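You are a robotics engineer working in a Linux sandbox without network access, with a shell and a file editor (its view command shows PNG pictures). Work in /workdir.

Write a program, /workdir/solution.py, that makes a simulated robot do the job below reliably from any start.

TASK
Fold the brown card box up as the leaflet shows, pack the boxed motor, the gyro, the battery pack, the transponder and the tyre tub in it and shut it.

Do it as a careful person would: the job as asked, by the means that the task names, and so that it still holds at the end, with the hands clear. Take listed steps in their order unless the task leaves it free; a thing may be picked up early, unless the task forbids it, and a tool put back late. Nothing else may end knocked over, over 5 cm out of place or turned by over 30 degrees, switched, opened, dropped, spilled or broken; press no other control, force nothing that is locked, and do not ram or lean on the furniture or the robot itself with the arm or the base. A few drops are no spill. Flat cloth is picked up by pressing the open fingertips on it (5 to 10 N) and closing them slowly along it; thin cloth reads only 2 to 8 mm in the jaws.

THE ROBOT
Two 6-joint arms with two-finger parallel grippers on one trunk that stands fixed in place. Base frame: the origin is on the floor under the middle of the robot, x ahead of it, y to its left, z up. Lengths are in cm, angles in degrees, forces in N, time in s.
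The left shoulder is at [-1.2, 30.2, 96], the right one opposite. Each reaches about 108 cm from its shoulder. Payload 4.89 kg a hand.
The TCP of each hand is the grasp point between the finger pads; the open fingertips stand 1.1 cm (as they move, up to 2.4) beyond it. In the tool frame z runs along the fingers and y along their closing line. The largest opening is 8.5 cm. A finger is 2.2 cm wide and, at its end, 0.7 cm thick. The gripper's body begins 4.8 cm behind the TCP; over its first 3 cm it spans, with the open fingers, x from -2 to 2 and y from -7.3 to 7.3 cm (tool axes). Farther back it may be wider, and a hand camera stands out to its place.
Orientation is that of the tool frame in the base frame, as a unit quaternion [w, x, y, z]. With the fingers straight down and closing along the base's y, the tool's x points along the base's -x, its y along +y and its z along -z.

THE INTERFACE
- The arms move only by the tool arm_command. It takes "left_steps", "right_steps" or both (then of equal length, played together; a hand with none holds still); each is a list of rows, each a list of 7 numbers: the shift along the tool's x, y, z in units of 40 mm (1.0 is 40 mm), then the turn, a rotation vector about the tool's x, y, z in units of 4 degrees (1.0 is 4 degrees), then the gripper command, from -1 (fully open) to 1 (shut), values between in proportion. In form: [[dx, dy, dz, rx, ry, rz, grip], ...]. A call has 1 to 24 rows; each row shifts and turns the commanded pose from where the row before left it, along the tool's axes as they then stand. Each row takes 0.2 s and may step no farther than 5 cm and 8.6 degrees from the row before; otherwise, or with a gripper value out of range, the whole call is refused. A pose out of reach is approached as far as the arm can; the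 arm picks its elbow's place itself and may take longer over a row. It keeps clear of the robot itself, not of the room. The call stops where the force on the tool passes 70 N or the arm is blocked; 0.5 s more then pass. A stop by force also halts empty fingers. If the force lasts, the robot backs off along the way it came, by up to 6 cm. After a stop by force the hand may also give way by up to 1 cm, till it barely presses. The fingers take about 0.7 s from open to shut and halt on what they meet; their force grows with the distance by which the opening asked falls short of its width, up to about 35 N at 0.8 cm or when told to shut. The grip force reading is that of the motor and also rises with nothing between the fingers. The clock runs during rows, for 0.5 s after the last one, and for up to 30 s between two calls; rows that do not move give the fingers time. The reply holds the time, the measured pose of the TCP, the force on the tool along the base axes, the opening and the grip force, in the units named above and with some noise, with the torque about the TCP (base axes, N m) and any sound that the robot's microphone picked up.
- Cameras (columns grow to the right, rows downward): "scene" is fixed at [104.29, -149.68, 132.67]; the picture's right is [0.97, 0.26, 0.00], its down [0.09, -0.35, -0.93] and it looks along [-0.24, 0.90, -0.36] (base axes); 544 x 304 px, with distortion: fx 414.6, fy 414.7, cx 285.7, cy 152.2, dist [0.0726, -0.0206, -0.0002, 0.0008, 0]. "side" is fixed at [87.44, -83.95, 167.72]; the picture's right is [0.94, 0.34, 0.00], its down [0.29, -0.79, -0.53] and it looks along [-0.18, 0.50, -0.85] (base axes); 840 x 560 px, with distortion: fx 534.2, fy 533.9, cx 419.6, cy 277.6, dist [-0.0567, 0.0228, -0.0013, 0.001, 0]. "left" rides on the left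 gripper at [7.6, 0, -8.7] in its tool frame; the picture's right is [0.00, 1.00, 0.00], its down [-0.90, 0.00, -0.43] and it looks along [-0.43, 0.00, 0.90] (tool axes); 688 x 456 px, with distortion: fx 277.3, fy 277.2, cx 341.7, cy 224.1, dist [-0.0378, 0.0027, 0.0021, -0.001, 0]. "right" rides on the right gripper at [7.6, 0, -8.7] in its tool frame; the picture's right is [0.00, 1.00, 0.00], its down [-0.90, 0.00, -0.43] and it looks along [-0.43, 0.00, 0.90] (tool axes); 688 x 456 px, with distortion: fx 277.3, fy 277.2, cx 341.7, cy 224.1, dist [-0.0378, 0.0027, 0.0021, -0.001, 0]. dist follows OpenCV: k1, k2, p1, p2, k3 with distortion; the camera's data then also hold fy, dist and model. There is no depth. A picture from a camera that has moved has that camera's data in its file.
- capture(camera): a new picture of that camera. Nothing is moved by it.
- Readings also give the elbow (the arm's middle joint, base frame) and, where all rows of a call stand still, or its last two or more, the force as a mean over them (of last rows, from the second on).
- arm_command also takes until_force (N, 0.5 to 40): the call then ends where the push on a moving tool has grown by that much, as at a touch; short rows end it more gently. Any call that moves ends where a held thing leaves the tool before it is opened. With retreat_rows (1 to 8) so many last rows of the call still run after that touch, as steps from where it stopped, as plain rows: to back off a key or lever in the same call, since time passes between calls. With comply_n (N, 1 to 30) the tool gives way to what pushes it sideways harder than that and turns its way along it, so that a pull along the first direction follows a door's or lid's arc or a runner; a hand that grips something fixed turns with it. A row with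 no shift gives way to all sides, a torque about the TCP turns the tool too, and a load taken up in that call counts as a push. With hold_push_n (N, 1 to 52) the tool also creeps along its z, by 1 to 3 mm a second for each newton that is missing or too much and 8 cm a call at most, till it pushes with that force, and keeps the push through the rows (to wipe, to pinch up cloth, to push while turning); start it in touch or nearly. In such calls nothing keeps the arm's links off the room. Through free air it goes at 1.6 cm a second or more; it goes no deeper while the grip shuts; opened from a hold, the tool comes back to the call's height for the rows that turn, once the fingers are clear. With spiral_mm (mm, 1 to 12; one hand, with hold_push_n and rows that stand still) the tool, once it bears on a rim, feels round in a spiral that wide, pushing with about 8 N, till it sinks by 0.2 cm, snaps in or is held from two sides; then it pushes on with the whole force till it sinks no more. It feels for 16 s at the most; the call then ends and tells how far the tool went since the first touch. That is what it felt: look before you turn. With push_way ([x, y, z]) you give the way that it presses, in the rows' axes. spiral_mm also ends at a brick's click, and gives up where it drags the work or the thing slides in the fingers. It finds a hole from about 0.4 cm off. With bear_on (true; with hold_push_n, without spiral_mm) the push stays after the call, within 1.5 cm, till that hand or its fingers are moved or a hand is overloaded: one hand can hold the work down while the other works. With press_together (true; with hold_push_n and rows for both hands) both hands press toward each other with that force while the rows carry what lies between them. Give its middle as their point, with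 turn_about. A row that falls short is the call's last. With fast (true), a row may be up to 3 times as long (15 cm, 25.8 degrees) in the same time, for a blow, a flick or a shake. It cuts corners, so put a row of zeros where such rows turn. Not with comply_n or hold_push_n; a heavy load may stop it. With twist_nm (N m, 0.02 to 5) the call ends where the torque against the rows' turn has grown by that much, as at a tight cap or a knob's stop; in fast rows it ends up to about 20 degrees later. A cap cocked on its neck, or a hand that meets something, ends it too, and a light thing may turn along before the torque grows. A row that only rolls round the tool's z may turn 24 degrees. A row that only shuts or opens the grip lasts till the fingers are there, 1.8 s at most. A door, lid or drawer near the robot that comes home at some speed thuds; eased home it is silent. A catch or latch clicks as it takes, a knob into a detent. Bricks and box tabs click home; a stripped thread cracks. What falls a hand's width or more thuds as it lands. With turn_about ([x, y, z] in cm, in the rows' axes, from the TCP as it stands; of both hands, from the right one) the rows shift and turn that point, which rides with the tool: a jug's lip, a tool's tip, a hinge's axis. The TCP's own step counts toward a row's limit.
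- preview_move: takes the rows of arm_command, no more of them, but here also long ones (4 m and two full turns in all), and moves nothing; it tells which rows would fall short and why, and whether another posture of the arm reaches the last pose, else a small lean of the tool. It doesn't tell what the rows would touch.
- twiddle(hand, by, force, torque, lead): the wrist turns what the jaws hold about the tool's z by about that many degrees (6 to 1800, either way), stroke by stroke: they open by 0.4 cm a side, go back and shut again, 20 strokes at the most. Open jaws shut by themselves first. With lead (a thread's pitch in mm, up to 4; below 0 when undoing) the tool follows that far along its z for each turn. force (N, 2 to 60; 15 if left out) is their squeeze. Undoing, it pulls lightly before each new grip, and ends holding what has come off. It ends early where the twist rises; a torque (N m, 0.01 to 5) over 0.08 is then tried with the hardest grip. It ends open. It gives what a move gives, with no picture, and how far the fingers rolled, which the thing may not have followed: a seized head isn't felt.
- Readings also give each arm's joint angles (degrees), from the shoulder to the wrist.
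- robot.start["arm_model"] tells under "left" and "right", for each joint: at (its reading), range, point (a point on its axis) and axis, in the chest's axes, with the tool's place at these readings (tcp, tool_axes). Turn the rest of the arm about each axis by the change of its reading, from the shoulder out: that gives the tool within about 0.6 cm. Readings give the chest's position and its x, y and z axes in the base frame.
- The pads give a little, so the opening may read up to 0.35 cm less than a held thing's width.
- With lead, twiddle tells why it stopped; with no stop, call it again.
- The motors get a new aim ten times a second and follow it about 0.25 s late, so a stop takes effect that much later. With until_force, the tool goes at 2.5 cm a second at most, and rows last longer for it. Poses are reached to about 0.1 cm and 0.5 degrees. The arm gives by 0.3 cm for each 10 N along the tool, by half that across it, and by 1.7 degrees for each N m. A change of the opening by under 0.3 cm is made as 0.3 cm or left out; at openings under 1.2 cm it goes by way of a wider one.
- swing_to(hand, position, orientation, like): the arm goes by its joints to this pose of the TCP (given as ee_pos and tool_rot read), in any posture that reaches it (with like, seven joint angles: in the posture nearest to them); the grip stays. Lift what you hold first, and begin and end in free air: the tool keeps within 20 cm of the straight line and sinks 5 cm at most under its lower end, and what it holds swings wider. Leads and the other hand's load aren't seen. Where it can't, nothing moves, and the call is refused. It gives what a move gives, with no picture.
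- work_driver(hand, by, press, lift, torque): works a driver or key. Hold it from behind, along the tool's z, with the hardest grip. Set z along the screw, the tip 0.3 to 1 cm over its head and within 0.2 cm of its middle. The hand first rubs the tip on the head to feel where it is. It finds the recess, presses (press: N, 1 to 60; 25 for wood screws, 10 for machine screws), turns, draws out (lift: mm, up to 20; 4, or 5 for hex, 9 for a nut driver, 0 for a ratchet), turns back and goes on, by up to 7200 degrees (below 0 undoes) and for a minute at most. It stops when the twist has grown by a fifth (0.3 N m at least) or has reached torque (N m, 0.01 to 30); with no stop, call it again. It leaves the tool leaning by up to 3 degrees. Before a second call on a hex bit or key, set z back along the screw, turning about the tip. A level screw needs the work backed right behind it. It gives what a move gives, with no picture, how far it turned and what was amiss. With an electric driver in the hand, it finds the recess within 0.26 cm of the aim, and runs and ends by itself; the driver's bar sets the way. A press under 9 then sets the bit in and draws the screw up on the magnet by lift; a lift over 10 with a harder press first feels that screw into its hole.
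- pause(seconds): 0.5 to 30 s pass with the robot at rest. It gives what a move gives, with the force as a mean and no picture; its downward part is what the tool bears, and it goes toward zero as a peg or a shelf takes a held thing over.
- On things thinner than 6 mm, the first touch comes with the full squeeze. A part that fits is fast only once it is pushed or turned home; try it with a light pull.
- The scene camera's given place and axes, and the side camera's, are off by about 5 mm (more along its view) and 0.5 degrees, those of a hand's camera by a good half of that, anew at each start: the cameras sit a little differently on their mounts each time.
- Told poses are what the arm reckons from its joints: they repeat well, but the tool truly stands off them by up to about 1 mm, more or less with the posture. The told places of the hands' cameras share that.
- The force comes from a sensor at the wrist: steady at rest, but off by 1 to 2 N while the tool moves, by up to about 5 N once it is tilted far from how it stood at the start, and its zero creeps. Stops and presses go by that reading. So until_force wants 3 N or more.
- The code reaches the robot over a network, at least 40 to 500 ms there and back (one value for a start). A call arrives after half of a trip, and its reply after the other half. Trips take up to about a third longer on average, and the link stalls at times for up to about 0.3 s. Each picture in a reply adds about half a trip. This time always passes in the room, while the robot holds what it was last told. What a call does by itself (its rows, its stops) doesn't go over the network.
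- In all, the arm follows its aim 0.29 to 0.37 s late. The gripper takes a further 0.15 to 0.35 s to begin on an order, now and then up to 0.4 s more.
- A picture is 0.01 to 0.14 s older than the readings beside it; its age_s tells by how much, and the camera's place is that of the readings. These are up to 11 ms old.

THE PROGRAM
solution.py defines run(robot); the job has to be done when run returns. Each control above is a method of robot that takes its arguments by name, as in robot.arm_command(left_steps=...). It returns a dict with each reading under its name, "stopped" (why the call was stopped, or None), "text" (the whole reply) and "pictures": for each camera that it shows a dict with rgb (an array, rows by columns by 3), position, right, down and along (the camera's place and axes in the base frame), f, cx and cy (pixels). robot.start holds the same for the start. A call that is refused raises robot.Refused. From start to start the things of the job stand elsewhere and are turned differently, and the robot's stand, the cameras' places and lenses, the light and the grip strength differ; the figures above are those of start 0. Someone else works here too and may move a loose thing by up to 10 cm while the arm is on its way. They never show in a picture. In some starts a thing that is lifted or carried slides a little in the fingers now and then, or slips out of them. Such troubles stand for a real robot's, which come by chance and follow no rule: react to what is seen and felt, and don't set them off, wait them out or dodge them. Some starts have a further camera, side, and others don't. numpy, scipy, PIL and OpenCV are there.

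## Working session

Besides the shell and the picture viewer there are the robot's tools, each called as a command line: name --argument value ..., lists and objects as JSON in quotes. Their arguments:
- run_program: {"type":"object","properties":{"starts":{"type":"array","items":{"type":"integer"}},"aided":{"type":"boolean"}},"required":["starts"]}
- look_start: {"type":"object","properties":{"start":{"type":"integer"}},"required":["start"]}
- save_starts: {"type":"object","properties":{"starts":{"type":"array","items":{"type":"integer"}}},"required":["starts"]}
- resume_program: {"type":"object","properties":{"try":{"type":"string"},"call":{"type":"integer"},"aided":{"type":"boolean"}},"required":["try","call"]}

Start 0 reads:
clock: 0.0
left_ee_pos: [55.87, -4.23, 97.21]
left_tool_rot: [0.0, 0.0, 1.0, 0.0]
left_force: [0.0, 0.0, 0.0]
left_torque: [0.0, 0.0, 0.0]
left_width: 8.51
left_grasp_force: 0.1
left_joint angles: [31.5, 27.3, 0.0, 81.1, 108.3, 90.0, 31.5]
left_elbow: [22.21, 31.22, 133.8]
right_ee_pos: [46.36, -49.75, 102.6]
right_tool_rot: [0.003, 0.002, 1.0, 0.004]
right_force: [0.0, 0.0, 0.0]
right_torque: [0.0, 0.0, 0.0]
right_width: 8.51
right_grasp_force: 0.1
right_joint angles: [-30.2, -12.1, 0.0, 118.1, 106.0, 89.6, -30.0]
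right_elbow: [-1.4, -36.91, 137.6]
chest position: [0.01, -0.01, 96.0]
chest axes: [[1.0, 0.0002, 0.0], [-0.0002, 1.0, 0.0], [0.0, 0.0, 1.0]]
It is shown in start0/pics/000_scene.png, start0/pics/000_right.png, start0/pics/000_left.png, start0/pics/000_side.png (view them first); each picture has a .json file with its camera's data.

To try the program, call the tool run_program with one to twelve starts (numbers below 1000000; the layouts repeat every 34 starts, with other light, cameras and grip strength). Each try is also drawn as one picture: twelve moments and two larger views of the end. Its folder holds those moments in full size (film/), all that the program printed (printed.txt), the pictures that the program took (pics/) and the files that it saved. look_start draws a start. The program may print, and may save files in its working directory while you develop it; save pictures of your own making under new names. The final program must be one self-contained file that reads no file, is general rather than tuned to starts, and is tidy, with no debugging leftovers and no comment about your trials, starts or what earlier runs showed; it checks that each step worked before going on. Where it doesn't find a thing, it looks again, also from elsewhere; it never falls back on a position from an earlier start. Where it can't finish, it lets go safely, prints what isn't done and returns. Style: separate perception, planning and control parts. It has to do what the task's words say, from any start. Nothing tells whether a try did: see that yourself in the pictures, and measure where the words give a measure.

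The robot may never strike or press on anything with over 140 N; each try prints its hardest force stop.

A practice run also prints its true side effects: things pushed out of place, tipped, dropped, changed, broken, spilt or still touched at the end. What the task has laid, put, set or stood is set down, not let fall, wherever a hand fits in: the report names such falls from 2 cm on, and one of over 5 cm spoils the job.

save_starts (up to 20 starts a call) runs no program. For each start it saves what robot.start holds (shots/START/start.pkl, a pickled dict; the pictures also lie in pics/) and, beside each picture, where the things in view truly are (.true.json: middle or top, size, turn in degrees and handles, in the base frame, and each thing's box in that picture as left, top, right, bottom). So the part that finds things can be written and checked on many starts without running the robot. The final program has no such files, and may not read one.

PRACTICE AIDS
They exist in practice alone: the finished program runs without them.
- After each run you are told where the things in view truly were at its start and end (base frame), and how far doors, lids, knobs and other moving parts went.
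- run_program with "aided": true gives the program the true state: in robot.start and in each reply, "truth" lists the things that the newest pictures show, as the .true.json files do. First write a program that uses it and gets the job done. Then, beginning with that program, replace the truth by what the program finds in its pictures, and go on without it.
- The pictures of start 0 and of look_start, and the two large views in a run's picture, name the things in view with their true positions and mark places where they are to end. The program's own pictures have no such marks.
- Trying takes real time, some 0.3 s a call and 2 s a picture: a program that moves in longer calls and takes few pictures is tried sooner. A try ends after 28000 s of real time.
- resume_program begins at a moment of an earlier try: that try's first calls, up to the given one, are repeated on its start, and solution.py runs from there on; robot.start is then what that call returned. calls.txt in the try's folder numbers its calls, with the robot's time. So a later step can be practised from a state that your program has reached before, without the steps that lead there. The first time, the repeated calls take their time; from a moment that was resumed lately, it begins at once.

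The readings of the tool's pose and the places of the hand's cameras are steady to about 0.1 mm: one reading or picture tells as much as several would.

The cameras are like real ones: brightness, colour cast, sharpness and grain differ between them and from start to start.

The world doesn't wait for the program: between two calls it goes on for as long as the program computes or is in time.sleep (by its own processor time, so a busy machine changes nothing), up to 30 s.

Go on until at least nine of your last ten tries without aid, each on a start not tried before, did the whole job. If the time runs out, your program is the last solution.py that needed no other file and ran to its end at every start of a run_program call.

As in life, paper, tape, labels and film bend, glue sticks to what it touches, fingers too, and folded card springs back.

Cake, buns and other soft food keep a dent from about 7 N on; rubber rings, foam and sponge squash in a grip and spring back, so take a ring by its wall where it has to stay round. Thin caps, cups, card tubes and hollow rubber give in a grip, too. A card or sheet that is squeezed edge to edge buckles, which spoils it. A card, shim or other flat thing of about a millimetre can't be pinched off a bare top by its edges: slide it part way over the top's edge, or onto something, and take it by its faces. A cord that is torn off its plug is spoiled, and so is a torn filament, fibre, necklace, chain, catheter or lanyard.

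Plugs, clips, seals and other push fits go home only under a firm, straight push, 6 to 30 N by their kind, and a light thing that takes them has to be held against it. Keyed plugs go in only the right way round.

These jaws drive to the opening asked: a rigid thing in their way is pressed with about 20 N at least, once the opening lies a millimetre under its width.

```bash
cd /workdir; ls -laR . | head -50; nproc; free -g; python3 -c "import sys, numpy, scipy, cv2, PIL; print(sys.version, numpy.__version__, scipy.__version__, cv2.__version__, PIL.__version__)"; pip list 2>/dev/null
```

```text
.:
total 16
drwxr-xr-x  4 agent agent 4096 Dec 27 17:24 .
drwxr-xr-x 22 root  root  4096 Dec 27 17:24 ..
drwxr-xr-x  2 agent agent 4096 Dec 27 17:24 pics
drwxr-xr-x  3 agent agent 4096 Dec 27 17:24 start0

./pics:
total 8
drwxr-xr-x 2 agent agent 4096 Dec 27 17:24 .
drwxr-xr-x 4 agent agent 4096 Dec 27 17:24 ..

./start0:
total 12
drwxr-xr-x 3 agent agent 4096 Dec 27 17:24 .
drwxr-xr-x 4 agent agent 4096 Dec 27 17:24 ..
drwxr-xr-x 2 agent agent 4096 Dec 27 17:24 pics

./start0/pics:
total 1800
drwxr-xr-x 2 agent agent   4096 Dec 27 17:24 .
drwxr-xr-x 3 agent agent   4096 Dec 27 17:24 ..
-rw-r--r-- 1 agent agent    270 Jan  1  1970 000_left.json
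-rw-r--r-- 1 agent agent 421195 Jan  1  1970 000_left.png
-rw-r--r-- 1 agent agent    268 Jan  1  1970 000_right.json
-rw-r--r-- 1 agent agent 464654 Jan  1  1970 000_right.png
-rw-r--r-- 1 agent agent    274 Jan  1  1970 000_scene.json
-rw-r--r-- 1 agent agent 247440 Jan  1  1970 000_scene.png
-rw-r--r-- 1 agent agent    274 Jan  1  1970 000_side.json
-rw-r--r-- 1 agent agent 677762 Jan  1  1970 000_side.png
2
               total        used        free      shared  buff/cache   available
Mem:               3           0           3           0           0           3
Swap:              0           0           0
3.13.15 (main, Aug  5 2026, 12:25:43) [GCC 15.3.0] 2.3.5 1.16.1 4.12.0 12.3.0
```

View /workdir/start0/pics/000_scene.png

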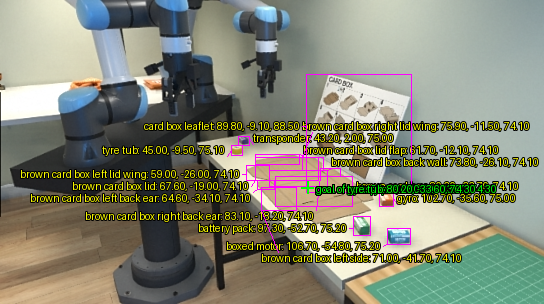

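View /workdir/start0/pics/000_side.png

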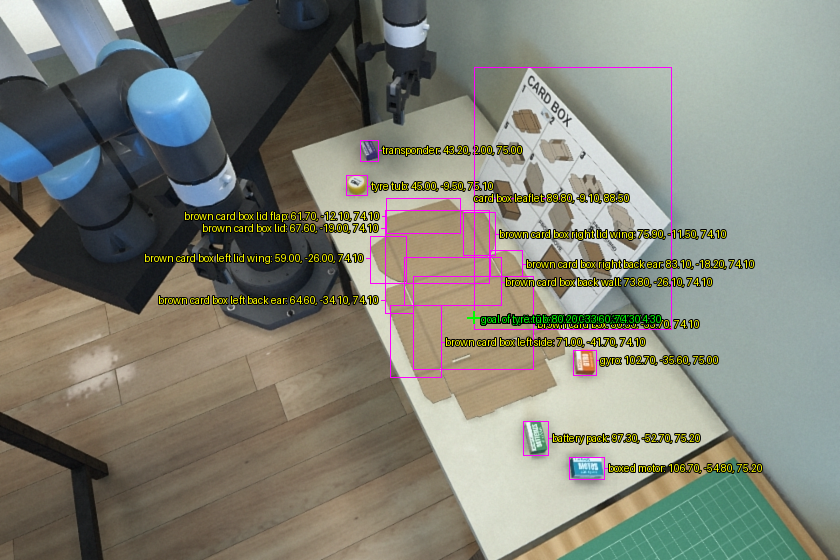

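View /workdir/start0/pics/000_left.png

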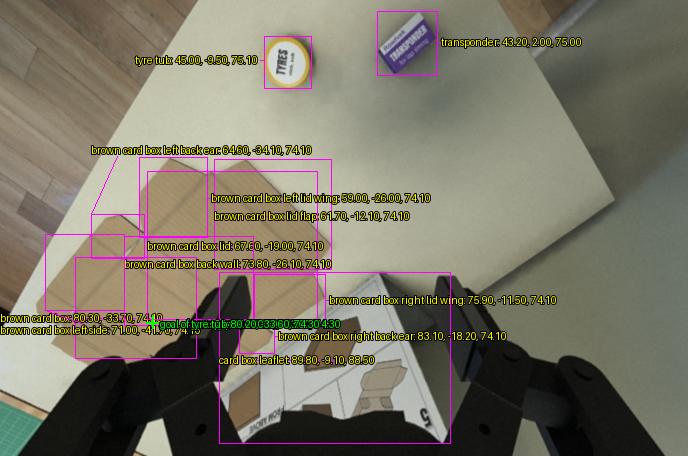

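View /workdir/start0/pics/000_right.png

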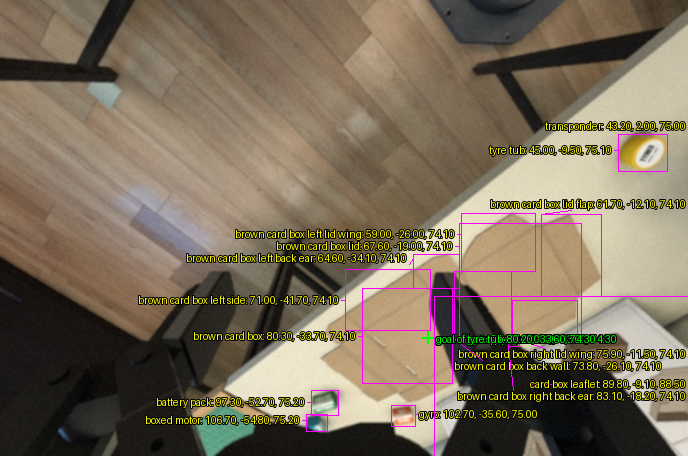

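save_starts --starts '[0,1,2,3,4,5,6,7,8,9,10,11,12,13,14,15,16,17,18,19]'

```text
shots/0: start.pkl, pics/000_scene.true.json, pics/000_right.true.json, pics/000_left.true.json, pics/000_side.true.json
shots/1: start.pkl, pics/000_scene.true.json, pics/000_right.true.json, pics/000_left.true.json, pics/000_side.true.json
shots/2: start.pkl, pics/000_scene.true.json, pics/000_right.true.json, pics/000_left.true.json, pics/000_side.true.json
shots/3: start.pkl, pics/000_scene.true.json, pics/000_right.true.json, pics/000_left.true.json, pics/000_side.true.json
shots/4: start.pkl, pics/000_scene.true.json, pics/000_right.true.json, pics/000_left.true.json, pics/000_side.true.json
shots/5: start.pkl, pics/000_scene.true.json, pics/000_right.true.json, pics/000_left.true.json, pics/000_side.true.json
shots/6: start.pkl, pics/000_scene.true.json, pics/000_right.true.json, pics/000_left.true.json, pics/000_side.true.json
shots/7: start.pkl, pics/000_scene.true.json, pics/000_right.true.json, pics/000_left.true.json, pics/000_side.true.json
shots/8: start.pkl, pics/000_scene.true.json, pics/000_right.true.json, pics/000_left.true.json, pics/000_side.true.json
shots/9: start.pkl, pics/000_scene.true.json, pics/000_right.true.json, pics/000_left.true.json, pics/000_side.true.json
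shots/10: start.pkl, pics/000_scene.true.json, pics/000_right.true.json, pics/000_left.true.json, pics/000_side.true.json
shots/11: start.pkl, pics/000_scene.true.json, pics/000_right.true.json, pics/000_left.true.json, pics/000_side.true.json
shots/12: start.pkl, pics/000_scene.true.json, pics/000_right.true.json, pics/000_left.true.json, pics/000_side.true.json
shots/13: start.pkl, pics/000_scene.true.json, pics/000_right.true.json, pics/000_left.true.json, pics/000_side.true.json
shots/14: start.pkl, pics/000_scene.true.json, pics/000_right.true.json, pics/000_left.true.json, pics/000_side.true.json
shots/15: start.pkl, pics/000_scene.true.json, pics/000_right.true.json, pics/000_left.true.json, pics/000_side.true.json
shots/16: start.pkl, pics/000_scene.true.json, pics/000_right.true.json, pics/000_left.true.json, pics/000_side.true.json
shots/17: start.pkl, pics/000_scene.true.json, pics/000_right.true.json, pics/000_left.true.json, pics/000_side.true.json
shots/18: start.pkl, pics/000_scene.true.json, pics/000_right.true.json, pics/000_left.true.json, pics/000_side.true.json
shots/19: start.pkl, pics/000_scene.true.json, pics/000_right.true.json, pics/000_left.true.json, pics/000_side.true.json
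```

```bash
cd /workdir; cat start0/pics/*.json; ls -R shots | head -40
```

```text
{"position": [48.08, -4.42, 105.88], "right": [-0.0013, 1.0, 0.0005], "down": [0.9026, 0.001, 0.4304], "along": [0.4304, 0.0011, -0.9026], "f": 277.3, "cx": 341.7, "cy": 224.1, "fy": 277.2, "dist": [-0.0378, 0.0027, 0.0021, -0.001, 0], "model": "radial", "age_s": 0.027}{"position": [38.74, -49.85, 111.4], "right": [0.0013, 1.0, 0.0062], "down": [0.9004, -0.0039, 0.435], "along": [0.435, 0.005, -0.9004], "f": 277.3, "cx": 341.7, "cy": 224.1, "fy": 277.2, "dist": [-0.0378, 0.0027, 0.0021, -0.001, 0], "model": "radial", "age_s": 0.025}{"position": [104.29, -149.68, 132.67], "right": [0.9656, 0.2599, 0.0], "down": [0.0949, -0.3525, -0.931], "along": [-0.2419, 0.899, -0.365], "f": 414.6, "cx": 285.7, "cy": 152.2, "fy": 414.7, "dist": [0.0726, -0.0206, -0.0002, 0.0008, 0], "model": "radial", "age_s": 0.109}{"position": [87.44, -83.95, 167.72], "right": [0.9389, 0.3441, 0.0], "down": [0.2909, -0.7939, -0.5339], "along": [-0.1837, 0.5013, -0.8455], "f": 534.2, "cx": 419.6, "cy": 277.6, "fy": 533.9, "dist": [-0.0567, 0.0228, -0.0013, 0.001, 0], "model": "radial", "age_s": 0.082}shots:
0
1
10
11
12
13
14
15
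16
17
18
19
2
3
4
5
6
7
8
9

shots/0:
pics
start.pkl

shots/0/pics:
000_left.json
000_left.png
000_left.true.json
000_right.json
000_right.png
000_right.true.json
000_scene.json
000_scene.png
000_scene.true.json
000_side.json
000_side.png
000_side.true.json
```

save_starts --starts '[20,21,22,23,24,25,26,27,28,29,30,31,32,33]'

```text
shots/20: start.pkl, pics/000_scene.true.json, pics/000_right.true.json, pics/000_left.true.json, pics/000_side.true.json
shots/21: start.pkl, pics/000_scene.true.json, pics/000_right.true.json, pics/000_left.true.json, pics/000_side.true.json
shots/22: start.pkl, pics/000_scene.true.json, pics/000_right.true.json, pics/000_left.true.json, pics/000_side.true.json
shots/23: start.pkl, pics/000_scene.true.json, pics/000_right.true.json, pics/000_left.true.json, pics/000_side.true.json
shots/24: start.pkl, pics/000_scene.true.json, pics/000_right.true.json, pics/000_left.true.json, pics/000_side.true.json
shots/25: start.pkl, pics/000_scene.true.json, pics/000_right.true.json, pics/000_left.true.json, pics/000_side.true.json
shots/26: start.pkl, pics/000_scene.true.json, pics/000_right.true.json, pics/000_left.true.json, pics/000_side.true.json
shots/27: start.pkl, pics/000_scene.true.json, pics/000_right.true.json, pics/000_left.true.json, pics/000_side.true.json
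shots/28: start.pkl, pics/000_scene.true.json, pics/000_right.true.json, pics/000_left.true.json, pics/000_side.true.json
shots/29: start.pkl, pics/000_scene.true.json, pics/000_right.true.json, pics/000_left.true.json, pics/000_side.true.json
shots/30: start.pkl, pics/000_scene.true.json, pics/000_right.true.json, pics/000_left.true.json, pics/000_side.true.json
shots/31: start.pkl, pics/000_scene.true.json, pics/000_right.true.json, pics/000_left.true.json, pics/000_side.true.json
shots/32: start.pkl, pics/000_scene.true.json, pics/000_right.true.json, pics/000_left.true.json, pics/000_side.true.json
shots/33: start.pkl, pics/000_scene.true.json, pics/000_right.true.json, pics/000_left.true.json, pics/000_side.true.json
```

```bash
cd /workdir; cat shots/0/pics/000_side.true.json; echo; python3 -c "
import pickle
d=pickle.load(open('shots/0/start.pkl','rb'))
for k,v in d.items():
    if k=='pictures':
        for c,p in v.items(): print(c,{a:(b if a!='rgb' else b.shape) for a,b in p.items()})
    else: print(k,':',v)
"
```

```text
{"time_s": 0.0, "things": [{"name": "brown card box", "centre": [80.3, -33.7, 74.1], "size": [19.3, 14.8, 0.3], "yaw": 41.0, "tilt": 0, "foot_top_z": [74.0, 74.3], "box": [413, 276, 533, 369]}, {"name": "boxed motor", "centre": [106.7, -54.8, 75.2], "size": [4.8, 3.0, 2.4], "yaw": 19.0, "tilt": 0, "foot_top_z": [74.0, 76.4], "box": [569, 457, 604, 479]}, {"name": "brown card box inside", "top": [80.2, -33.6, 74.3], "size": [16.6, 11.1], "yaw": 41.0}, {"name": "gyro", "centre": [102.7, -35.6, 75.0], "size": [4.2, 3.2, 2.0], "yaw": 107.0, "tilt": 0, "foot_top_z": [74.0, 76.0], "box": [573, 350, 596, 375]}, {"name": "battery pack", "centre": [97.3, -52.7, 75.2], "size": [5.0, 2.6, 2.5], "yaw": 117.0, "tilt": 0, "foot_top_z": [74.0, 76.5], "box":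 [523, 421, 548, 455]}, {"name": "transponder", "centre": [43.2, 2.0, 75.0], "size": [4.6, 2.8, 2.0], "yaw": 131.0, "tilt": 0, "foot_top_z": [74.0, 76.0], "box": [360, 140, 378, 161]}, {"name": "tyre tub", "centre": [45.0, -9.5, 75.1], "size": [4.4, 4.4, 2.3], "yaw": 168.0, "tilt": 0, "foot_top_z": [74.0, 76.3], "box": [346, 175, 367, 195]}, {"name": "brown card box lid flap", "centre": [61.7, -12.1, 74.1], "handles": [[60.8, -11.1, 74.1]], "moves": "turns", "axis": [0.76, 0.65, 0.0], "pivot": [63.1, -13.7, 74.1], "now": 0.0, "shut_open": [90.0, 0.0], "box": [386, 198, 460, 233]}, {"name": "brown card box lid", "centre": [67.6, -19.0, 74.1], "moves": "turns", "axis": [0.76, 0.65, 0.0], "pivot": [72.1, -24.2, 74.1], "now": 0.0, "shut_open": [90.0, 0.0], "box": [385, 210, 489, 283]}, {"name": "brown card box right lid wing", "centre": [75.9, -11.5, 74.1], "handles": [[76.3, -9.5, 74.1]], "moves": "turns", "axis": [0.65, -0.76, 0.0], "pivot": [74.6, -13.0, 74.1], "now": 0.0, "shut_open": [90.0, 0.0], "box": [463, 212, 495, 255]}, {"name": "brown card box left lid wing", "centre": [59.0, -26.0, 74.1], "handles": [[57.0, -26.1, 74.1]], "moves": "turns", "axis": [-0.65, 0.76, 0.0], "pivot": [60.6, -25.0, 74.1], "now": 0.0, "shut_open": [90.0, 0.0], "box": [370, 236, 406, 283]}, {"name": "card box leaflet", "centre": [89.8, -9.1, 88.5], "size": [42.0, 13.6, 29.0], "yaw": -45.0, "tilt": 0, "foot_top_z": [74.0, 103.0], "box": [474, 67, 671, 329]}, {"name": "brown card box back wall", "centre": [73.8, -26.1, 74.1], "moves": "turns", "axis": [0.76, 0.65, 0.0], "pivot": [75.4, -28.1, 74.1], "now": -0.0, "shut_open": [90.0, 0.0], "box": [404, 257, 501, 305]}, {"name": "brown card box left back ear", "centre": [64.6, -34.1, 74.1], "handles": [[63.9, -31.8, 74.1]], "moves": "turns", "axis":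 [0.76, 0.65, 0.0], "pivot": [66.4, -36.3, 74.1], "now": 0.0, "shut_open": [90.0, 0.0], "box": [385, 283, 413, 313]}, {"name": "brown card box right back ear", "centre": [83.1, -18.2, 74.1], "handles": [[81.3, -16.8, 74.1]], "moves": "turns", "axis": [0.76, 0.65, 0.0], "pivot": [85.0, -20.3, 74.1], "now": 0.0, "shut_open": [90.0, 0.0], "box": [490, 250, 522, 276]}, {"name": "brown card box left side", "centre": [71.0, -41.7, 74.1], "moves": "turns", "axis": [-0.65, 0.76, 0.0], "pivot": [73.0, -40.0, 74.1], "now": 0.0, "shut_open": [90.0, 0.0], "box": [390, 305, 441, 377]}]}
stopped : None
text : clock: 0.0
left_ee_pos: [55.87, -4.23, 97.21]
left_tool_rot: [0.0, 0.0, 1.0, 0.0]
left_force: [0.0, 0.0, 0.0]
left_torque: [0.0, 0.0, 0.0]
left_width: 8.51
left_grasp_force: 0.1
left_joint angles: [31.5, 27.3, 0.0, 81.1, 108.3, 90.0, 31.5]
left_elbow: [22.21, 31.22, 133.8]
right_ee_pos: [46.36, -49.75, 102.6]
right_tool_rot: [0.003, 0.002, 1.0, 0.004]
right_force: [0.0, 0.0, 0.0]
right_torque: [0.0, 0.0, 0.0]
right_width: 8.51
right_grasp_force: 0.1
right_joint angles: [-30.2, -12.1, 0.0, 118.1, 106.0, 89.6, -30.0]
right_elbow: [-1.4, -36.91, 137.6]
chest position: [0.01, -0.01, 96.0]
chest axes: [[1.0, 0.0002, 0.0], [-0.0002, 1.0, 0.0], [0.0, 0.0, 1.0]]
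clock : 0.0
left_ee_pos : [55.87, -4.23, 97.21]
left_tool_rot : [0.0, 0.0, 1.0, 0.0]
left_force : [0.0, 0.0, 0.0]
left_torque : [0.0, 0.0, 0.0]
left_width : 8.51
left_grasp_force : 0.1
left_joint angles : [31.5, 27.3, 0.0, 81.1, 108.3, 90.0, 31.5]
left_elbow : [22.21, 31.22, 133.8]
right_ee_pos : [46.36, -49.75, 102.6]
right_tool_rot : [0.003, 0.002, 1.0, 0.004]
right_force : [0.0, 0.0, 0.0]
right_torque : [0.0, 0.0, 0.0]
right_width : 8.51
right_grasp_force : 0.1
right_joint angles : [-30.2, -12.1, 0.0, 118.1, 106.0, 89.6, -30.0]
right_elbow : [-1.4, -36.91, 137.6]
chest position : [0.01, -0.01, 96.0]
chest axes : [[1.0, 0.0002, 0.0], [-0.0002, 1.0, 0.0], [0.0, 0.0, 1.0]]
scene {'position': array([ 104.29, -149.68,  132.67]), 'right': array([0.9656, 0.2599, 0.    ]), 'down': array([ 0.0949, -0.3525, -0.931 ]), 'along': array([-0.2419,  0.899 , -0.365 ]), 'f': 414.6, 'cx': 285.7, 'cy': 152.2, 'fy': 414.7, 'dist': array([ 0.0726, -0.0206, -0.0002,  0.0008,  0.    ]), 'model': 'radial', 'age_s': 0.109, 'rgb': (304, 544, 3)}
right {'position': array([ 38.74, -49.85, 111.4 ]), 'right': array([0.0013, 1.    , 0.0062]), 'down': array([ 0.9004, -0.0039,  0.435 ]), 'along': array([ 0.435 ,  0.005 , -0.9004]), 'f': 277.3, 'cx': 341.7, 'cy': 224.1, 'fy': 277.2, 'dist': array([-0.0378,  0.0027,  0.0021, -0.001 ,  0.    ]), 'model': 'radial', 'age_s': 0.025, 'rgb': (456, 688, 3)}
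left {'position': array([ 48.08,  -4.42, 105.88]), 'right': array([-1.3e-03,  1.0e+00,  5.0e-04]), 'down': array([0.9026, 0.001 , 0.4304]), 'along': array([ 0.4304,  0.0011, -0.9026]), 'f': 277.3, 'cx': 341.7, 'cy': 224.1, 'fy': 277.2, 'dist': array([-0.0378,  0.0027,  0.0021, -0.001 ,  0.    ]), 'model': 'radial', 'age_s': 0.027, 'rgb': (456, 688, 3)}
side {'position': array([ 87.44, -83.95, 167.72]), 'right': array([0.9389, 0.3441, 0.    ]), 'down': array([ 0.2909, -0.7939, -0.5339]), 'along': array([-0.1837,  0.5013, -0.8455]), 'f': 534.2, 'cx': 419.6, 'cy': 277.6, 'fy': 533.9, 'dist': array([-0.0567,  0.0228, -0.0013,  0.001 ,  0.    ]), 'model': 'radial', 'age_s': 0.082, 'rgb': (560, 840, 3)}
arm_model : {'left': {'at': [31.46, 27.28, 0.0, 81.07, 108.33, 90.0, 31.48], 'range': [[-170.0, 170.0], [-95.0, 112.0], [0.0, 0.0], [2.0, 164.0], [-66.0, 273.0], [-170.0, 170.0], [-175.0, 175.0]], 'point': [[6.0, 42.0, 0.0], [-1.2, 30.23, 0.0], [-1.2, 30.23, 0.0], [22.25, 31.24, 37.77], [53.99, 11.82, 25.43], [47.36, 0.99, 25.43], [55.89, -4.23, 15.43]], 'axis': [[0.0, 0.0, -1.0], [0.5219, 0.853, 0.0], [0.0, 0.0, 0.0], [0.5219, 0.853, 0.0], [-0.5219, -0.853, 0.0], [0.853, -0.5219, -0.0004], [0.0003, -0.0002, 1.0]], 'slides': [False, False, False, False, False, False, False], 'tcp': [55.88, -4.23, 1.22], 'tool_axes': [[-1.0, -0.0003, 0.0003], [-0.0003, 1.0, 0.0002], [-0.0003, 0.0002, -1.0]]}, 'right': {'at': [-30.19, -12.13, 0.0, 118.07, 106.0, 89.56, -30.03], 'range': [[-170.0, 170.0], [-95.0, 112.0], [0.0, 0.0], [2.0, 164.0], [-66.0, 273.0], [-170.0, 170.0], [-175.0, 175.0]], 'point': [[6.0, -42.0, 0.0], [12.94, -30.07, 0.0], [12.94, -30.07, 0.0], [-1.37, -36.9, 41.55], [31.21, -55.86, 30.79], [37.6, -44.88, 30.79], [46.29, -49.85, 20.8]], 'axis': [[0.0, 0.0, 1.0], [0.5028, 0.8644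, 0.0], [0.0, 0.0, 0.0], [0.5028, 0.8644, 0.0], [-0.5028, -0.8644, 0.0], [-0.8644, 0.5028, -0.0011], [0.0049, 0.0061, -1.0]], 'slides': [False, False, False, False, False, False, False], 'tcp': [46.36, -49.76, 6.59], 'tool_axes': [[-1.0, 0.0028, -0.0049], [0.0028, 1.0, 0.0061], [0.0049, 0.0061, -1.0]]}}
```

View /workdir/shots/0/pics/000_side.png

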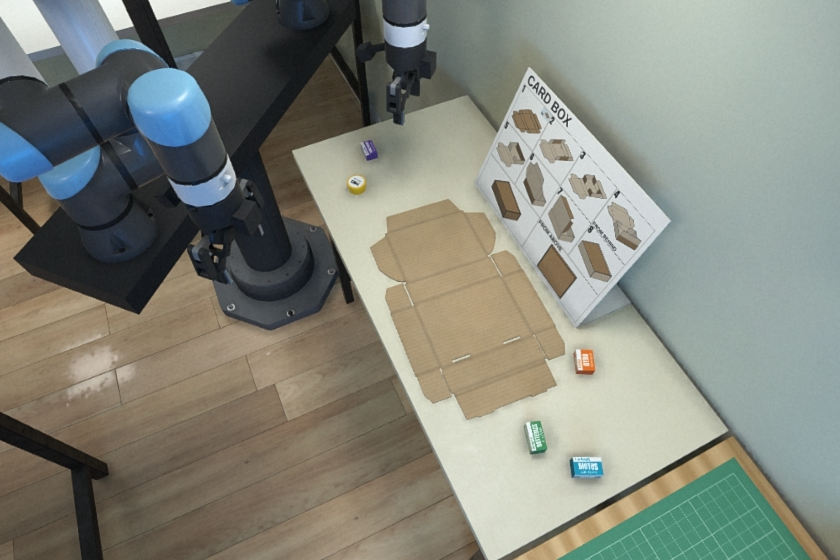

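```bash
cd /workdir; mkdir -p tmp; cat > tmp/sum.py <<'E'
import json,pickle,glob,numpy as np,cv2
for s in range(34):
    th={}
    for f in glob.glob(f'shots/{s}/pics/*.true.json'):
        for t in json.load(open(f))['things']: th[t['name']]=t
    d=pickle.load(open(f'shots/{s}/start.pkl','rb'))
    b=th['brown card box']; l=th.get('card box leaflet')
    print(s,'box',b['centre'],b['size'],b['yaw'],'in',th['brown card box inside']['size'],'leaf',l['centre'],l['yaw'], 'L',d['left_ee_pos'],'R',d['right_ee_pos'], d['chest position'])
    print('    ',[(n[:7],t['centre'][:2],t['size']) for n,t in th.items() if 'card box' not in n])
ims=[cv2.resize(cv2.imread(f'shots/{s}/pics/000_side.png'),(504,336),interpolation=cv2.INTER_AREA) for s in range(34)]
for k in range(0,24,12):
    cv2.imwrite(f'tmp/side{k}.png',np.vstack([np.hstack(ims[k+r*4:k+r*4+4]) for r in range(3)]))
E
python3 tmp/sum.py
```

```text
0 box [80.3, -33.7, 74.1] [19.3, 14.8, 0.3] 41.0 in [16.6, 11.1] leaf [89.8, -9.1, 88.5] -45.0 L [55.87, -4.23, 97.21] R [46.36, -49.75, 102.6] [0.01, -0.01, 96.0]
     [('boxed m', [106.7, -54.8], [4.8, 3.0, 2.4]), ('gyro', [102.7, -35.6], [4.2, 3.2, 2.0]), ('battery', [97.3, -52.7], [5.0, 2.6, 2.5]), ('transpo', [43.2, 2.0], [4.6, 2.8, 2.0]), ('tyre tu', [45.0, -9.5], [4.4, 4.4, 2.3])]Traceback (most recent call last):
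  File "/workdir/tmp/sum.py", line 8, in <module>
    print(s,'box',b['centre'],b['size'],b['yaw'],'in',th['brown card box inside']['size'],'leaf',l['centre'],l['yaw'], 'L',d['left_ee_pos'],'R',d['right_ee_pos'], d['chest position'])
                                                                                                 ~^^^^^^^^^^
TypeError: 'NoneType' object is not subscriptable
```

View /workdir/tmp/side0.png

```text
The path /workdir/tmp/side0.png does not exist. Please provide a valid path.
```

```bash
cd /workdir; cat > tmp/sum.py <<'E'
import json,pickle,glob,numpy as np,cv2
for s in range(34):
    th={}
    for f in glob.glob(f'shots/{s}/pics/*.true.json'):
        for t in json.load(open(f))['things']: th[t['name']]=t
    d=pickle.load(open(f'shots/{s}/start.pkl','rb'))
    b=th['brown card box']; l=th.get('card box leaflet',{})
    print(s,'box',b['centre'],b['size'],b['yaw'],'in',th.get('brown card box inside',{}).get('size'),'leaf',l.get('centre'),l.get('yaw'), 'L',d['left_ee_pos'],'R',d['right_ee_pos'])
    print('    ',[(n[:7],t['centre'][:2],t['size']) for n,t in th.items() if 'card box' not in n])
ims=[cv2.resize(cv2.imread(f'shots/{s}/pics/000_side.png'),(504,336),interpolation=cv2.INTER_AREA) for s in range(34)]
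for k in range(0,24,12):
    cv2.imwrite(f'tmp/side{k}.png',np.vstack([np.hstack(ims[k+r*4:k+r*4+4]) for r in range(3)]))
E
python3 tmp/sum.py
```

```text
0 box [80.3, -33.7, 74.1] [19.3, 14.8, 0.3] 41.0 in [16.6, 11.1] leaf [89.8, -9.1, 88.5] -45.0 L [55.87, -4.23, 97.21] R [46.36, -49.75, 102.6]
     [('boxed m', [106.7, -54.8], [4.8, 3.0, 2.4]), ('gyro', [102.7, -35.6], [4.2, 3.2, 2.0]), ('battery', [97.3, -52.7], [5.0, 2.6, 2.5]), ('transpo', [43.2, 2.0], [4.6, 2.8, 2.0]), ('tyre tu', [45.0, -9.5], [4.4, 4.4, 2.3])]
1 box [83.9, -27.0, 74.1] [19.3, 14.8, 0.3] 66.0 in [16.6, 11.1] leaf None None L [55.65, 6.8, 105.05] R [56.03, -40.87, 103.88]
     [('boxed m', [99.5, -44.6], [4.8, 3.0, 2.4]), ('gyro', [94.9, -51.9], [4.2, 3.2, 2.0]), ('battery', [107.8, -46.9], [5.0, 2.6, 2.5]), ('transpo', [59.6, -0.4], [4.6, 2.8, 2.0]), ('tyre tu', [66.6, 14.2], [4.4, 4.4, 2.3])]
2 box [78.7, -29.7, 74.1] [19.3, 14.8, 0.3] 49.0 in [16.6, 11.1] leaf [89.8, -9.1, 88.5] -45.0 L [55.99, 3.12, 107.49] R [58.32, -53.82, 103.3]
     [('boxed m', [94.5, -52.3], [4.8, 3.0, 2.4]), ('gyro', [97.3, -63.0], [4.2, 3.2, 2.0]), ('battery', [104.0, -46.7], [5.0, 2.6, 2.5]), ('transpo', [44.0, -4.9], [4.6, 2.8, 2.0]), ('tyre tu', [45.0, -13.8], [4.4, 4.4, 2.3])]
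3 box [82.6, -25.2, 74.1] [19.3, 14.8, 0.3] 65.0 in [16.6, 11.1] leaf [96.9, -2.1, 88.5] -45.0 L [65.01, 3.47, 99.92] R [49.08, -34.33, 104.49]
     [('boxed m', [93.9, -50.8], [4.8, 3.0, 2.4]), ('gyro', [112.3, -41.7], [4.2, 3.2, 2.0]), ('battery', [108.1, -33.6], [5.0, 2.6, 2.5]), ('transpo', [65.3, 7.6], [4.6, 2.8, 2.0]), ('tyre tu', [47.6, 0.2], [4.4, 4.4, 2.3])]
4 box [75.1, 33.1, 74.1] [19.3, 14.8, 0.3] 99.0 in [16.6, 11.1] leaf [70.0, 57.0, 88.5] 0.0 L [37.96, 49.86, 102.3] R [55.93, -3.34, 108.12]
     [('boxed m', [94.5, 22.4], [4.8, 3.0, 2.4]), ('gyro', [104.6, 30.8], [4.2, 3.2, 2.0]), ('battery', [108.6, 56.4], [5.0, 2.6, 2.5]), ('transpo', [36.6, 42.4], [4.6, 2.8, 2.0]), ('tyre tu', [35.2, 32.6], [4.4, 4.4, 2.3])]
5 box [75.0, -32.4, 74.1] [19.3, 14.8, 0.3] 66.0 in [16.6, 11.1] leaf [89.8, -9.1, 88.5] -45.0 L [55.98, -2.87, 107.6] R [45.42, -48.23, 104.18]
     [('boxed m', [91.9, -56.3], [4.8, 3.0, 2.4]), ('gyro', [107.8, -33.9], [4.2, 3.2, 2.0]), ('battery', [97.0, -38.3], [5.0, 2.6, 2.5]), ('transpo', [43.3, -5.6], [4.6, 2.8, 2.0]), ('tyre tu', [57.9, -6.1], [4.4, 4.4, 2.3])]
6 box [74.4, -29.4, 74.1] [19.3, 14.8, 0.3] 47.0 in [16.6, 11.1] leaf None None L [55.43, 8.35, 107.81] R [45.36, -38.91, 101.16]
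     [('boxed m', [96.8, -47.1], [4.8, 3.0, 2.4]), ('gyro', [107.7, -38.2], [4.2, 3.2, 2.0]), ('battery', [109.0, -27.0], [5.0, 2.6, 2.5]), ('transpo', [53.2, 1.5], [4.6, 2.8, 2.0]), ('tyre tu', [40.9, -5.0], [4.4, 4.4, 2.3])]
7 box [80.2, -30.5, 74.1] [19.3, 14.8, 0.3] 41.0 in [16.6, 11.1] leaf [89.8, -9.1, 88.5] -45.0 L [56.04, 0.76, 105.66] R [52.74, -58.97, 102.06]
     [('boxed m', [99.4, -62.3], [4.8, 3.0, 2.4]), ('gyro', [93.5, -50.1], [4.2, 3.2, 2.0]), ('battery', [107.3, -33.4], [5.0, 2.6, 2.5]), ('transpo', [61.8, 4.0], [4.6, 2.8, 2.0]), ('tyre tu', [52.2, -7.6], [4.4, 4.4, 2.3])]
8 box [76.4, -31.8, 74.1] [19.3, 14.8, 0.3] 47.0 in [16.6, 11.1] leaf [89.8, -9.1, 88.5] -45.0 L [55.84, 4.87, 103.52] R [49.72, -49.46, 101.66]
     [('boxed m', [92.9, -49.1], [4.8, 3.0, 2.4]), ('gyro', [98.0, -59.6], [4.2, 3.2, 2.0]), ('battery', [106.4, -43.7], [5.0, 2.6, 2.5]), ('transpo', [59.4, 11.5], [4.6, 2.8, 2.0]), ('tyre tu', [42.7, -14.9], [4.4, 4.4, 2.3])]
9 box [83.7, -26.2, 74.1] [19.3, 14.8, 0.3] 67.0 in [16.6, 11.1] leaf [96.9, -2.1, 88.5] -45.0 L [64.04, 9.27, 100.37] R [60.49, -45.13, 102.25]
     [('boxed m', [108.4, -35.5], [4.8, 3.0, 2.4]), ('gyro', [94.6, -49.9], [4.2, 3.2, 2.0]), ('battery', [104.5, -54.2], [5.0, 2.6, 2.5]), ('transpo', [58.6, 18.9], [4.6, 2.8, 2.0]), ('tyre tu', [55.8, -3.3], [4.4, 4.4, 2.3])]
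10 box [75.3, -29.3, 74.1] [19.3, 14.8, 0.3] 49.0 in [16.6, 11.1] leaf None None L [56.03, -0.69, 104.79] R [47.52, -45.06, 100.13]
     [('boxed m', [97.3, -43.6], [4.8, 3.0, 2.4]), ('gyro', [106.4, -42.3], [4.2, 3.2, 2.0]), ('battery', [91.7, -52.4], [5.0, 2.6, 2.5]), ('transpo', [45.5, -9.7], [4.6, 2.8, 2.0]), ('tyre tu', [54.4, 7.3], [4.4, 4.4, 2.3])]
11 box [72.3, 32.9, 74.1] [19.3, 14.8, 0.3] 104.0 in [16.6, 11.1] leaf [70.0, 57.0, 88.5] 0.0 L [43.48, 44.13, 106.52] R [59.38, 2.38, 98.73]
     [('boxed m', [102.1, 21.6], [4.8, 3.0, 2.4]), ('gyro', [102.4, 51.8], [4.2, 3.2, 2.0]), ('battery', [100.2, 41.8], [5.0, 2.6, 2.5]), ('transpo', [34.1, 39.9], [4.6, 2.8, 2.0]), ('tyre tu', [34.9, 23.9], [4.4, 4.4, 2.3])]
12 box [78.4, -31.0, 74.1] [19.3, 14.8, 0.3] 37.0 in [16.6, 11.1] leaf None None L [55.94, 3.55, 106.5] R [60.3, -52.66, 104.01]
     [('boxed m', [101.9, -46.9], [4.8, 3.0, 2.4]), ('gyro', [89.8, -53.5], [4.2, 3.2, 2.0]), ('battery', [103.0, -36.4], [5.0, 2.6, 2.5]), ('transpo', [64.5, 7.9], [4.6, 2.8, 2.0]), ('tyre tu', [47.0, -9.0], [4.4, 4.4, 2.3])]
13 box [76.0, -33.3, 74.1] [19.3, 14.8, 0.3] 54.0 in [16.6, 11.1] leaf None None L [56.02, -0.21, 103.24] R [60.13, -49.56, 98.09]
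     [('boxed m', [97.2, -45.2], [4.8, 3.0, 2.4]), ('gyro', [112.3, -44.5], [4.2, 3.2, 2.0]), ('battery', [87.1, -55.5], [5.0, 2.6, 2.5]), ('transpo', [50.0, -8.1], [4.6, 2.8, 2.0]), ('tyre tu', [62.4, 9.8], [4.4, 4.4, 2.3])]
14 box [77.4, -32.9, 74.1] [19.3, 14.8, 0.3] 35.0 in [16.6, 11.1] leaf [89.8, -9.1, 88.5] -45.0 L [56.03, -0.75, 106.04] R [49.58, -55.1, 98.77]
     [('boxed m', [90.0, -57.1], [4.8, 3.0, 2.4]), ('gyro', [96.9, -48.7], [4.2, 3.2, 2.0]), ('battery', [101.4, -41.6], [5.0, 2.6, 2.5]), ('transpo', [48.2, -12.8], [4.6, 2.8, 2.0]), ('tyre tu', [45.4, -4.2], [4.4, 4.4, 2.3])]
15 box [79.6, -30.3, 74.1] [19.3, 14.8, 0.3] 47.0 in [16.6, 11.1] leaf [88.2, -8.3, 88.5] -44.0 L [55.95, 3.42, 103.32] R [43.65, -40.5, 106.37]
     [('boxed m', [89.3, -54.9], [4.8, 3.0, 2.4]), ('gyro', [102.9, -42.0], [4.2, 3.2, 2.0]), ('battery', [97.4, -48.8], [5.0, 2.6, 2.5]), ('transpo', [40.3, 4.0], [4.6, 2.8, 2.0]), ('tyre tu', [47.7, -8.1], [4.4, 4.4, 2.3])]
16 box [82.7, -24.1, 74.1] [19.3, 14.8, 0.3] 36.0 in [16.6, 11.1] leaf [96.9, -2.1, 88.5] -45.0 L [64.1, 8.68, 100.86] R [61.74, -51.07, 100.27]
     [('boxed m', [99.9, -53.3], [4.8, 3.0, 2.4]), ('gyro', [104.4, -31.2], [4.2, 3.2, 2.0]), ('battery', [96.3, -45.5], [5.0, 2.6, 2.5]), ('transpo', [47.9, 0.0], [4.6, 2.8, 2.0]), ('tyre tu', [63.1, 6.5], [4.4, 4.4, 2.3])]
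17 box [75.2, -32.9, 74.1] [19.3, 14.8, 0.3] 33.0 in [16.6, 11.1] leaf [89.8, -9.1, 88.5] -45.0 L [55.83, 3.93, 101.94] R [43.09, -51.5, 105.23]
     [('boxed m', [99.2, -54.2], [4.8, 3.0, 2.4]), ('gyro', [93.6, -51.1], [4.2, 3.2, 2.0]), ('battery', [102.3, -41.0], [5.0, 2.6, 2.5]), ('transpo', [49.2, -0.2], [4.6, 2.8, 2.0]), ('tyre tu', [45.7, -11.0], [4.4, 4.4, 2.3])]
18 box [74.6, -30.8, 74.1] [19.3, 14.8, 0.3] 62.0 in [16.6, 11.1] leaf None None L [56.02, -1.4, 103.5] R [58.11, -48.27, 98.46]
     [('boxed m', [100.8, -51.9], [4.8, 3.0, 2.4]), ('gyro', [91.8, -59.4], [4.2, 3.2, 2.0]), ('battery', [83.4, -53.2], [5.0, 2.6, 2.5]), ('transpo', [63.0, -0.2], [4.6, 2.8, 2.0]), ('tyre tu', [55.2, 5.7], [4.4, 4.4, 2.3])]
19 box [75.8, -30.0, 74.1] [19.3, 14.8, 0.3] 61.0 in [16.6, 11.1] leaf [89.8, -9.1, 88.5] -45.0 L [55.96, 3.73, 103.44] R [41.42, -43.12, 101.42]
     [('boxed m', [102.7, -35.4], [4.8, 3.0, 2.4]), ('gyro', [96.8, -44.0], [4.2, 3.2, 2.0]), ('battery', [93.1, -62.6], [5.0, 2.6, 2.5]), ('transpo', [55.4, -4.1], [4.6, 2.8, 2.0]), ('tyre tu', [46.4, -11.8], [4.4, 4.4, 2.3])]
20 box [74.8, -27.6, 74.1] [19.3, 14.8, 0.3] -135.0 in [16.6, 11.1] leaf [89.7, -11.2, 88.5] -40.0 L [64.57, 3.12, 98.63] R [54.06, -53.93, 98.75]
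     [('boxed m', [111.5, -31.9], [4.8, 3.0, 2.4]), ('gyro', [103.0, -57.4], [4.2, 3.2, 2.0]), ('battery', [111.4, -44.3], [5.0, 2.6, 2.5]), ('transpo', [44.2, -3.4], [4.6, 2.8, 2.0]), ('tyre tu', [55.9, -12.4], [4.4, 4.4, 2.3])]
21 box [78.7, -31.0, 74.1] [19.3, 14.8, 0.3] 39.0 in [16.6, 11.1] leaf [89.8, -9.1, 88.5] -45.0 L [56.06, -0.65, 100.77] R [43.47, -42.64, 106.16]
     [('boxed m', [109.5, -53.1], [4.8, 3.0, 2.4]), ('gyro', [101.1, -43.5], [4.2, 3.2, 2.0]), ('battery', [97.0, -57.8], [5.0, 2.6, 2.5]), ('transpo', [49.8, -7.0], [4.6, 2.8, 2.0]), ('tyre tu', [65.8, 8.7], [4.4, 4.4, 2.3])]
22 box [73.9, -28.6, 74.1] [19.3, 14.8, 0.3] 45.0 in [16.6, 11.1] leaf [89.9, -8.8, 88.5] -45.0 L [55.89, 3.59, 104.1] R [44.85, -43.85, 105.22]
     [('boxed m', [109.0, -40.3], [4.8, 3.0, 2.4]), ('gyro', [92.8, -47.9], [4.2, 3.2, 2.0]), ('battery', [98.4, -43.9], [5.0, 2.6, 2.5]), ('transpo', [44.8, 0.9], [4.6, 2.8, 2.0]), ('tyre tu', [68.0, 5.6], [4.4, 4.4, 2.3])]
23 box [80.0, -28.9, 74.1] [19.3, 14.8, 0.3] 55.0 in [16.6, 11.1] leaf [93.4, -5.6, 88.5] -45.0 L [66.13, 7.11, 98.0] R [57.18, -42.88, 97.24]
     [('boxed m', [95.0, -54.6], [4.8, 3.0, 2.4]), ('gyro', [88.6, -50.0], [4.2, 3.2, 2.0]), ('battery', [106.2, -46.5], [5.0, 2.6, 2.5]), ('transpo', [64.7, 18.0], [4.6, 2.8, 2.0]), ('tyre tu', [62.2, 2.6], [4.4, 4.4, 2.3])]
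24 box [76.5, -27.8, 74.1] [19.3, 14.8, 0.3] 54.0 in [16.6, 11.1] leaf None None L [55.15, 10.05, 105.75] R [50.56, -43.76, 101.01]
     [('boxed m', [107.6, -32.2], [4.8, 3.0, 2.4]), ('gyro', [108.7, -48.5], [4.2, 3.2, 2.0]), ('battery', [83.2, -55.4], [5.0, 2.6, 2.5]), ('transpo', [49.7, 7.2], [4.6, 2.8, 2.0]), ('tyre tu', [62.9, 3.4], [4.4, 4.4, 2.3])]
25 box [64.8, -24.8, 74.1] [19.3, 14.8, 0.3] -133.0 in [16.6, 11.1] leaf [86.1, -10.5, 88.5] -44.0 L [64.29, 6.88, 97.83] R [57.4, -50.58, 101.99]
     [('boxed m', [99.1, -62.2], [4.8, 3.0, 2.4]), ('gyro', [102.4, -39.7], [4.2, 3.2, 2.0]), ('battery', [96.6, -52.3], [5.0, 2.6, 2.5]), ('transpo', [59.4, -0.8], [4.6, 2.8, 2.0]), ('tyre tu', [41.3, 3.4], [4.4, 4.4, 2.3])]
26 box [73.4, 38.1, 74.1] [19.3, 14.8, 0.3] 99.0 in [16.6, 11.1] leaf [70.0, 62.0, 88.5] 0.0 L [35.15, 54.02, 101.18] R [47.26, 4.01, 100.17]
     [('boxed m', [103.8, 25.7], [4.8, 3.0, 2.4]), ('gyro', [101.4, 54.7], [4.2, 3.2, 2.0]), ('battery', [98.6, 62.8], [5.0, 2.6, 2.5]), ('transpo', [32.6, 55.5], [4.6, 2.8, 2.0]), ('tyre tu', [35.3, 36.9], [4.4, 4.4, 2.3])]
27 box [76.0, -31.5, 74.1] [19.3, 14.8, 0.3] 47.0 in [16.6, 11.1] leaf None None L [56.04, -0.21, 106.45] R [54.02, -45.67, 101.15]
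     [('boxed m', [103.4, -39.4], [4.8, 3.0, 2.4]), ('gyro', [87.4, -53.2], [4.2, 3.2, 2.0]), ('battery', [104.8, -48.3], [5.0, 2.6, 2.5]), ('transpo', [43.9, 4.4], [4.6, 2.8, 2.0]), ('tyre tu', [54.1, 0.7], [4.4, 4.4, 2.3])]
28 box [76.0, 32.9, 74.1] [19.3, 14.8, 0.3] 85.0 in [16.6, 11.1] leaf [70.0, 57.1, 88.5] 0.0 L [48.22, 47.9, 105.93] R [56.01, 2.61, 100.6]
     [('boxed m', [104.8, 23.6], [4.8, 3.0, 2.4]), ('gyro', [107.4, 55.2], [4.2, 3.2, 2.0]), ('battery', [102.9, 31.3], [5.0, 2.6, 2.5]), ('transpo', [45.1, 21.5], [4.6, 2.8, 2.0]), ('tyre tu', [39.0, 39.7], [4.4, 4.4, 2.3])]
29 box [76.5, -31.1, 74.1] [19.3, 14.8, 0.3] 48.0 in [16.6, 11.1] leaf [89.8, -9.1, 88.5] -45.0 L [56.06, 0.01, 102.42] R [45.57, -45.8, 105.91]
     [('boxed m', [101.5, -39.0], [4.8, 3.0, 2.4]), ('gyro', [100.3, -54.5], [4.2, 3.2, 2.0]), ('battery', [110.6, -32.0], [5.0, 2.6, 2.5]), ('transpo', [62.2, 0.2], [4.6, 2.8, 2.0]), ('tyre tu', [46.1, -10.0], [4.4, 4.4, 2.3])]
30 box [78.6, -33.9, 74.1] [19.3, 14.8, 0.3] 34.0 in [16.6, 11.1] leaf [89.8, -9.1, 88.5] -45.0 L [56.02, -1.81, 105.75] R [48.44, -49.22, 98.61]
     [('boxed m', [91.7, -56.9], [4.8, 3.0, 2.4]), ('gyro', [107.0, -37.6], [4.2, 3.2, 2.0]), ('battery', [96.3, -51.5], [5.0, 2.6, 2.5]), ('transpo', [38.2, -2.9], [4.6, 2.8, 2.0]), ('tyre tu', [52.9, -12.6], [4.4, 4.4, 2.3])]
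31 box [75.5, -28.7, 74.1] [19.3, 14.8, 0.3] 36.0 in [16.6, 11.1] leaf [89.8, -9.1, 88.5] -45.0 L [63.15, 3.49, 100.97] R [50.04, -50.19, 98.22]
     [('boxed m', [87.1, -58.5], [4.8, 3.0, 2.4]), ('gyro', [111.0, -42.8], [4.2, 3.2, 2.0]), ('battery', [102.0, -59.0], [5.0, 2.6, 2.5]), ('transpo', [65.0, 13.4], [4.6, 2.8, 2.0]), ('tyre tu', [45.1, 4.4], [4.4, 4.4, 2.3])]
32 box [79.0, -34.7, 74.1] [19.3, 14.8, 0.3] 32.0 in [16.6, 11.1] leaf [89.8, -9.1, 88.5] -45.0 L [55.99, -2.24, 103.55] R [51.33, -41.14, 105.14]
     [('boxed m', [89.4, -57.6], [4.8, 3.0, 2.4]), ('gyro', [103.1, -47.1], [4.2, 3.2, 2.0]), ('battery', [110.8, -49.8], [5.0, 2.6, 2.5]), ('transpo', [54.9, 4.8], [4.6, 2.8, 2.0]), ('tyre tu', [58.4, -0.5], [4.4, 4.4, 2.3])]
33 box [76.3, -32.4, 74.1] [19.3, 14.8, 0.3] 66.0 in [16.6, 11.1] leaf [89.8, -9.1, 88.5] -45.0 L [56.01, -2.56, 97.63] R [48.98, -54.92, 98.19]
     [('boxed m', [89.8, -58.8], [4.8, 3.0, 2.4]), ('gyro', [105.5, -42.9], [4.2, 3.2, 2.0]), ('battery', [111.1, -51.5], [5.0, 2.6, 2.5]), ('transpo', [66.3, 5.6], [4.6, 2.8, 2.0]), ('tyre tu', [47.7, -7.3], [4.4, 4.4, 2.3])]
```

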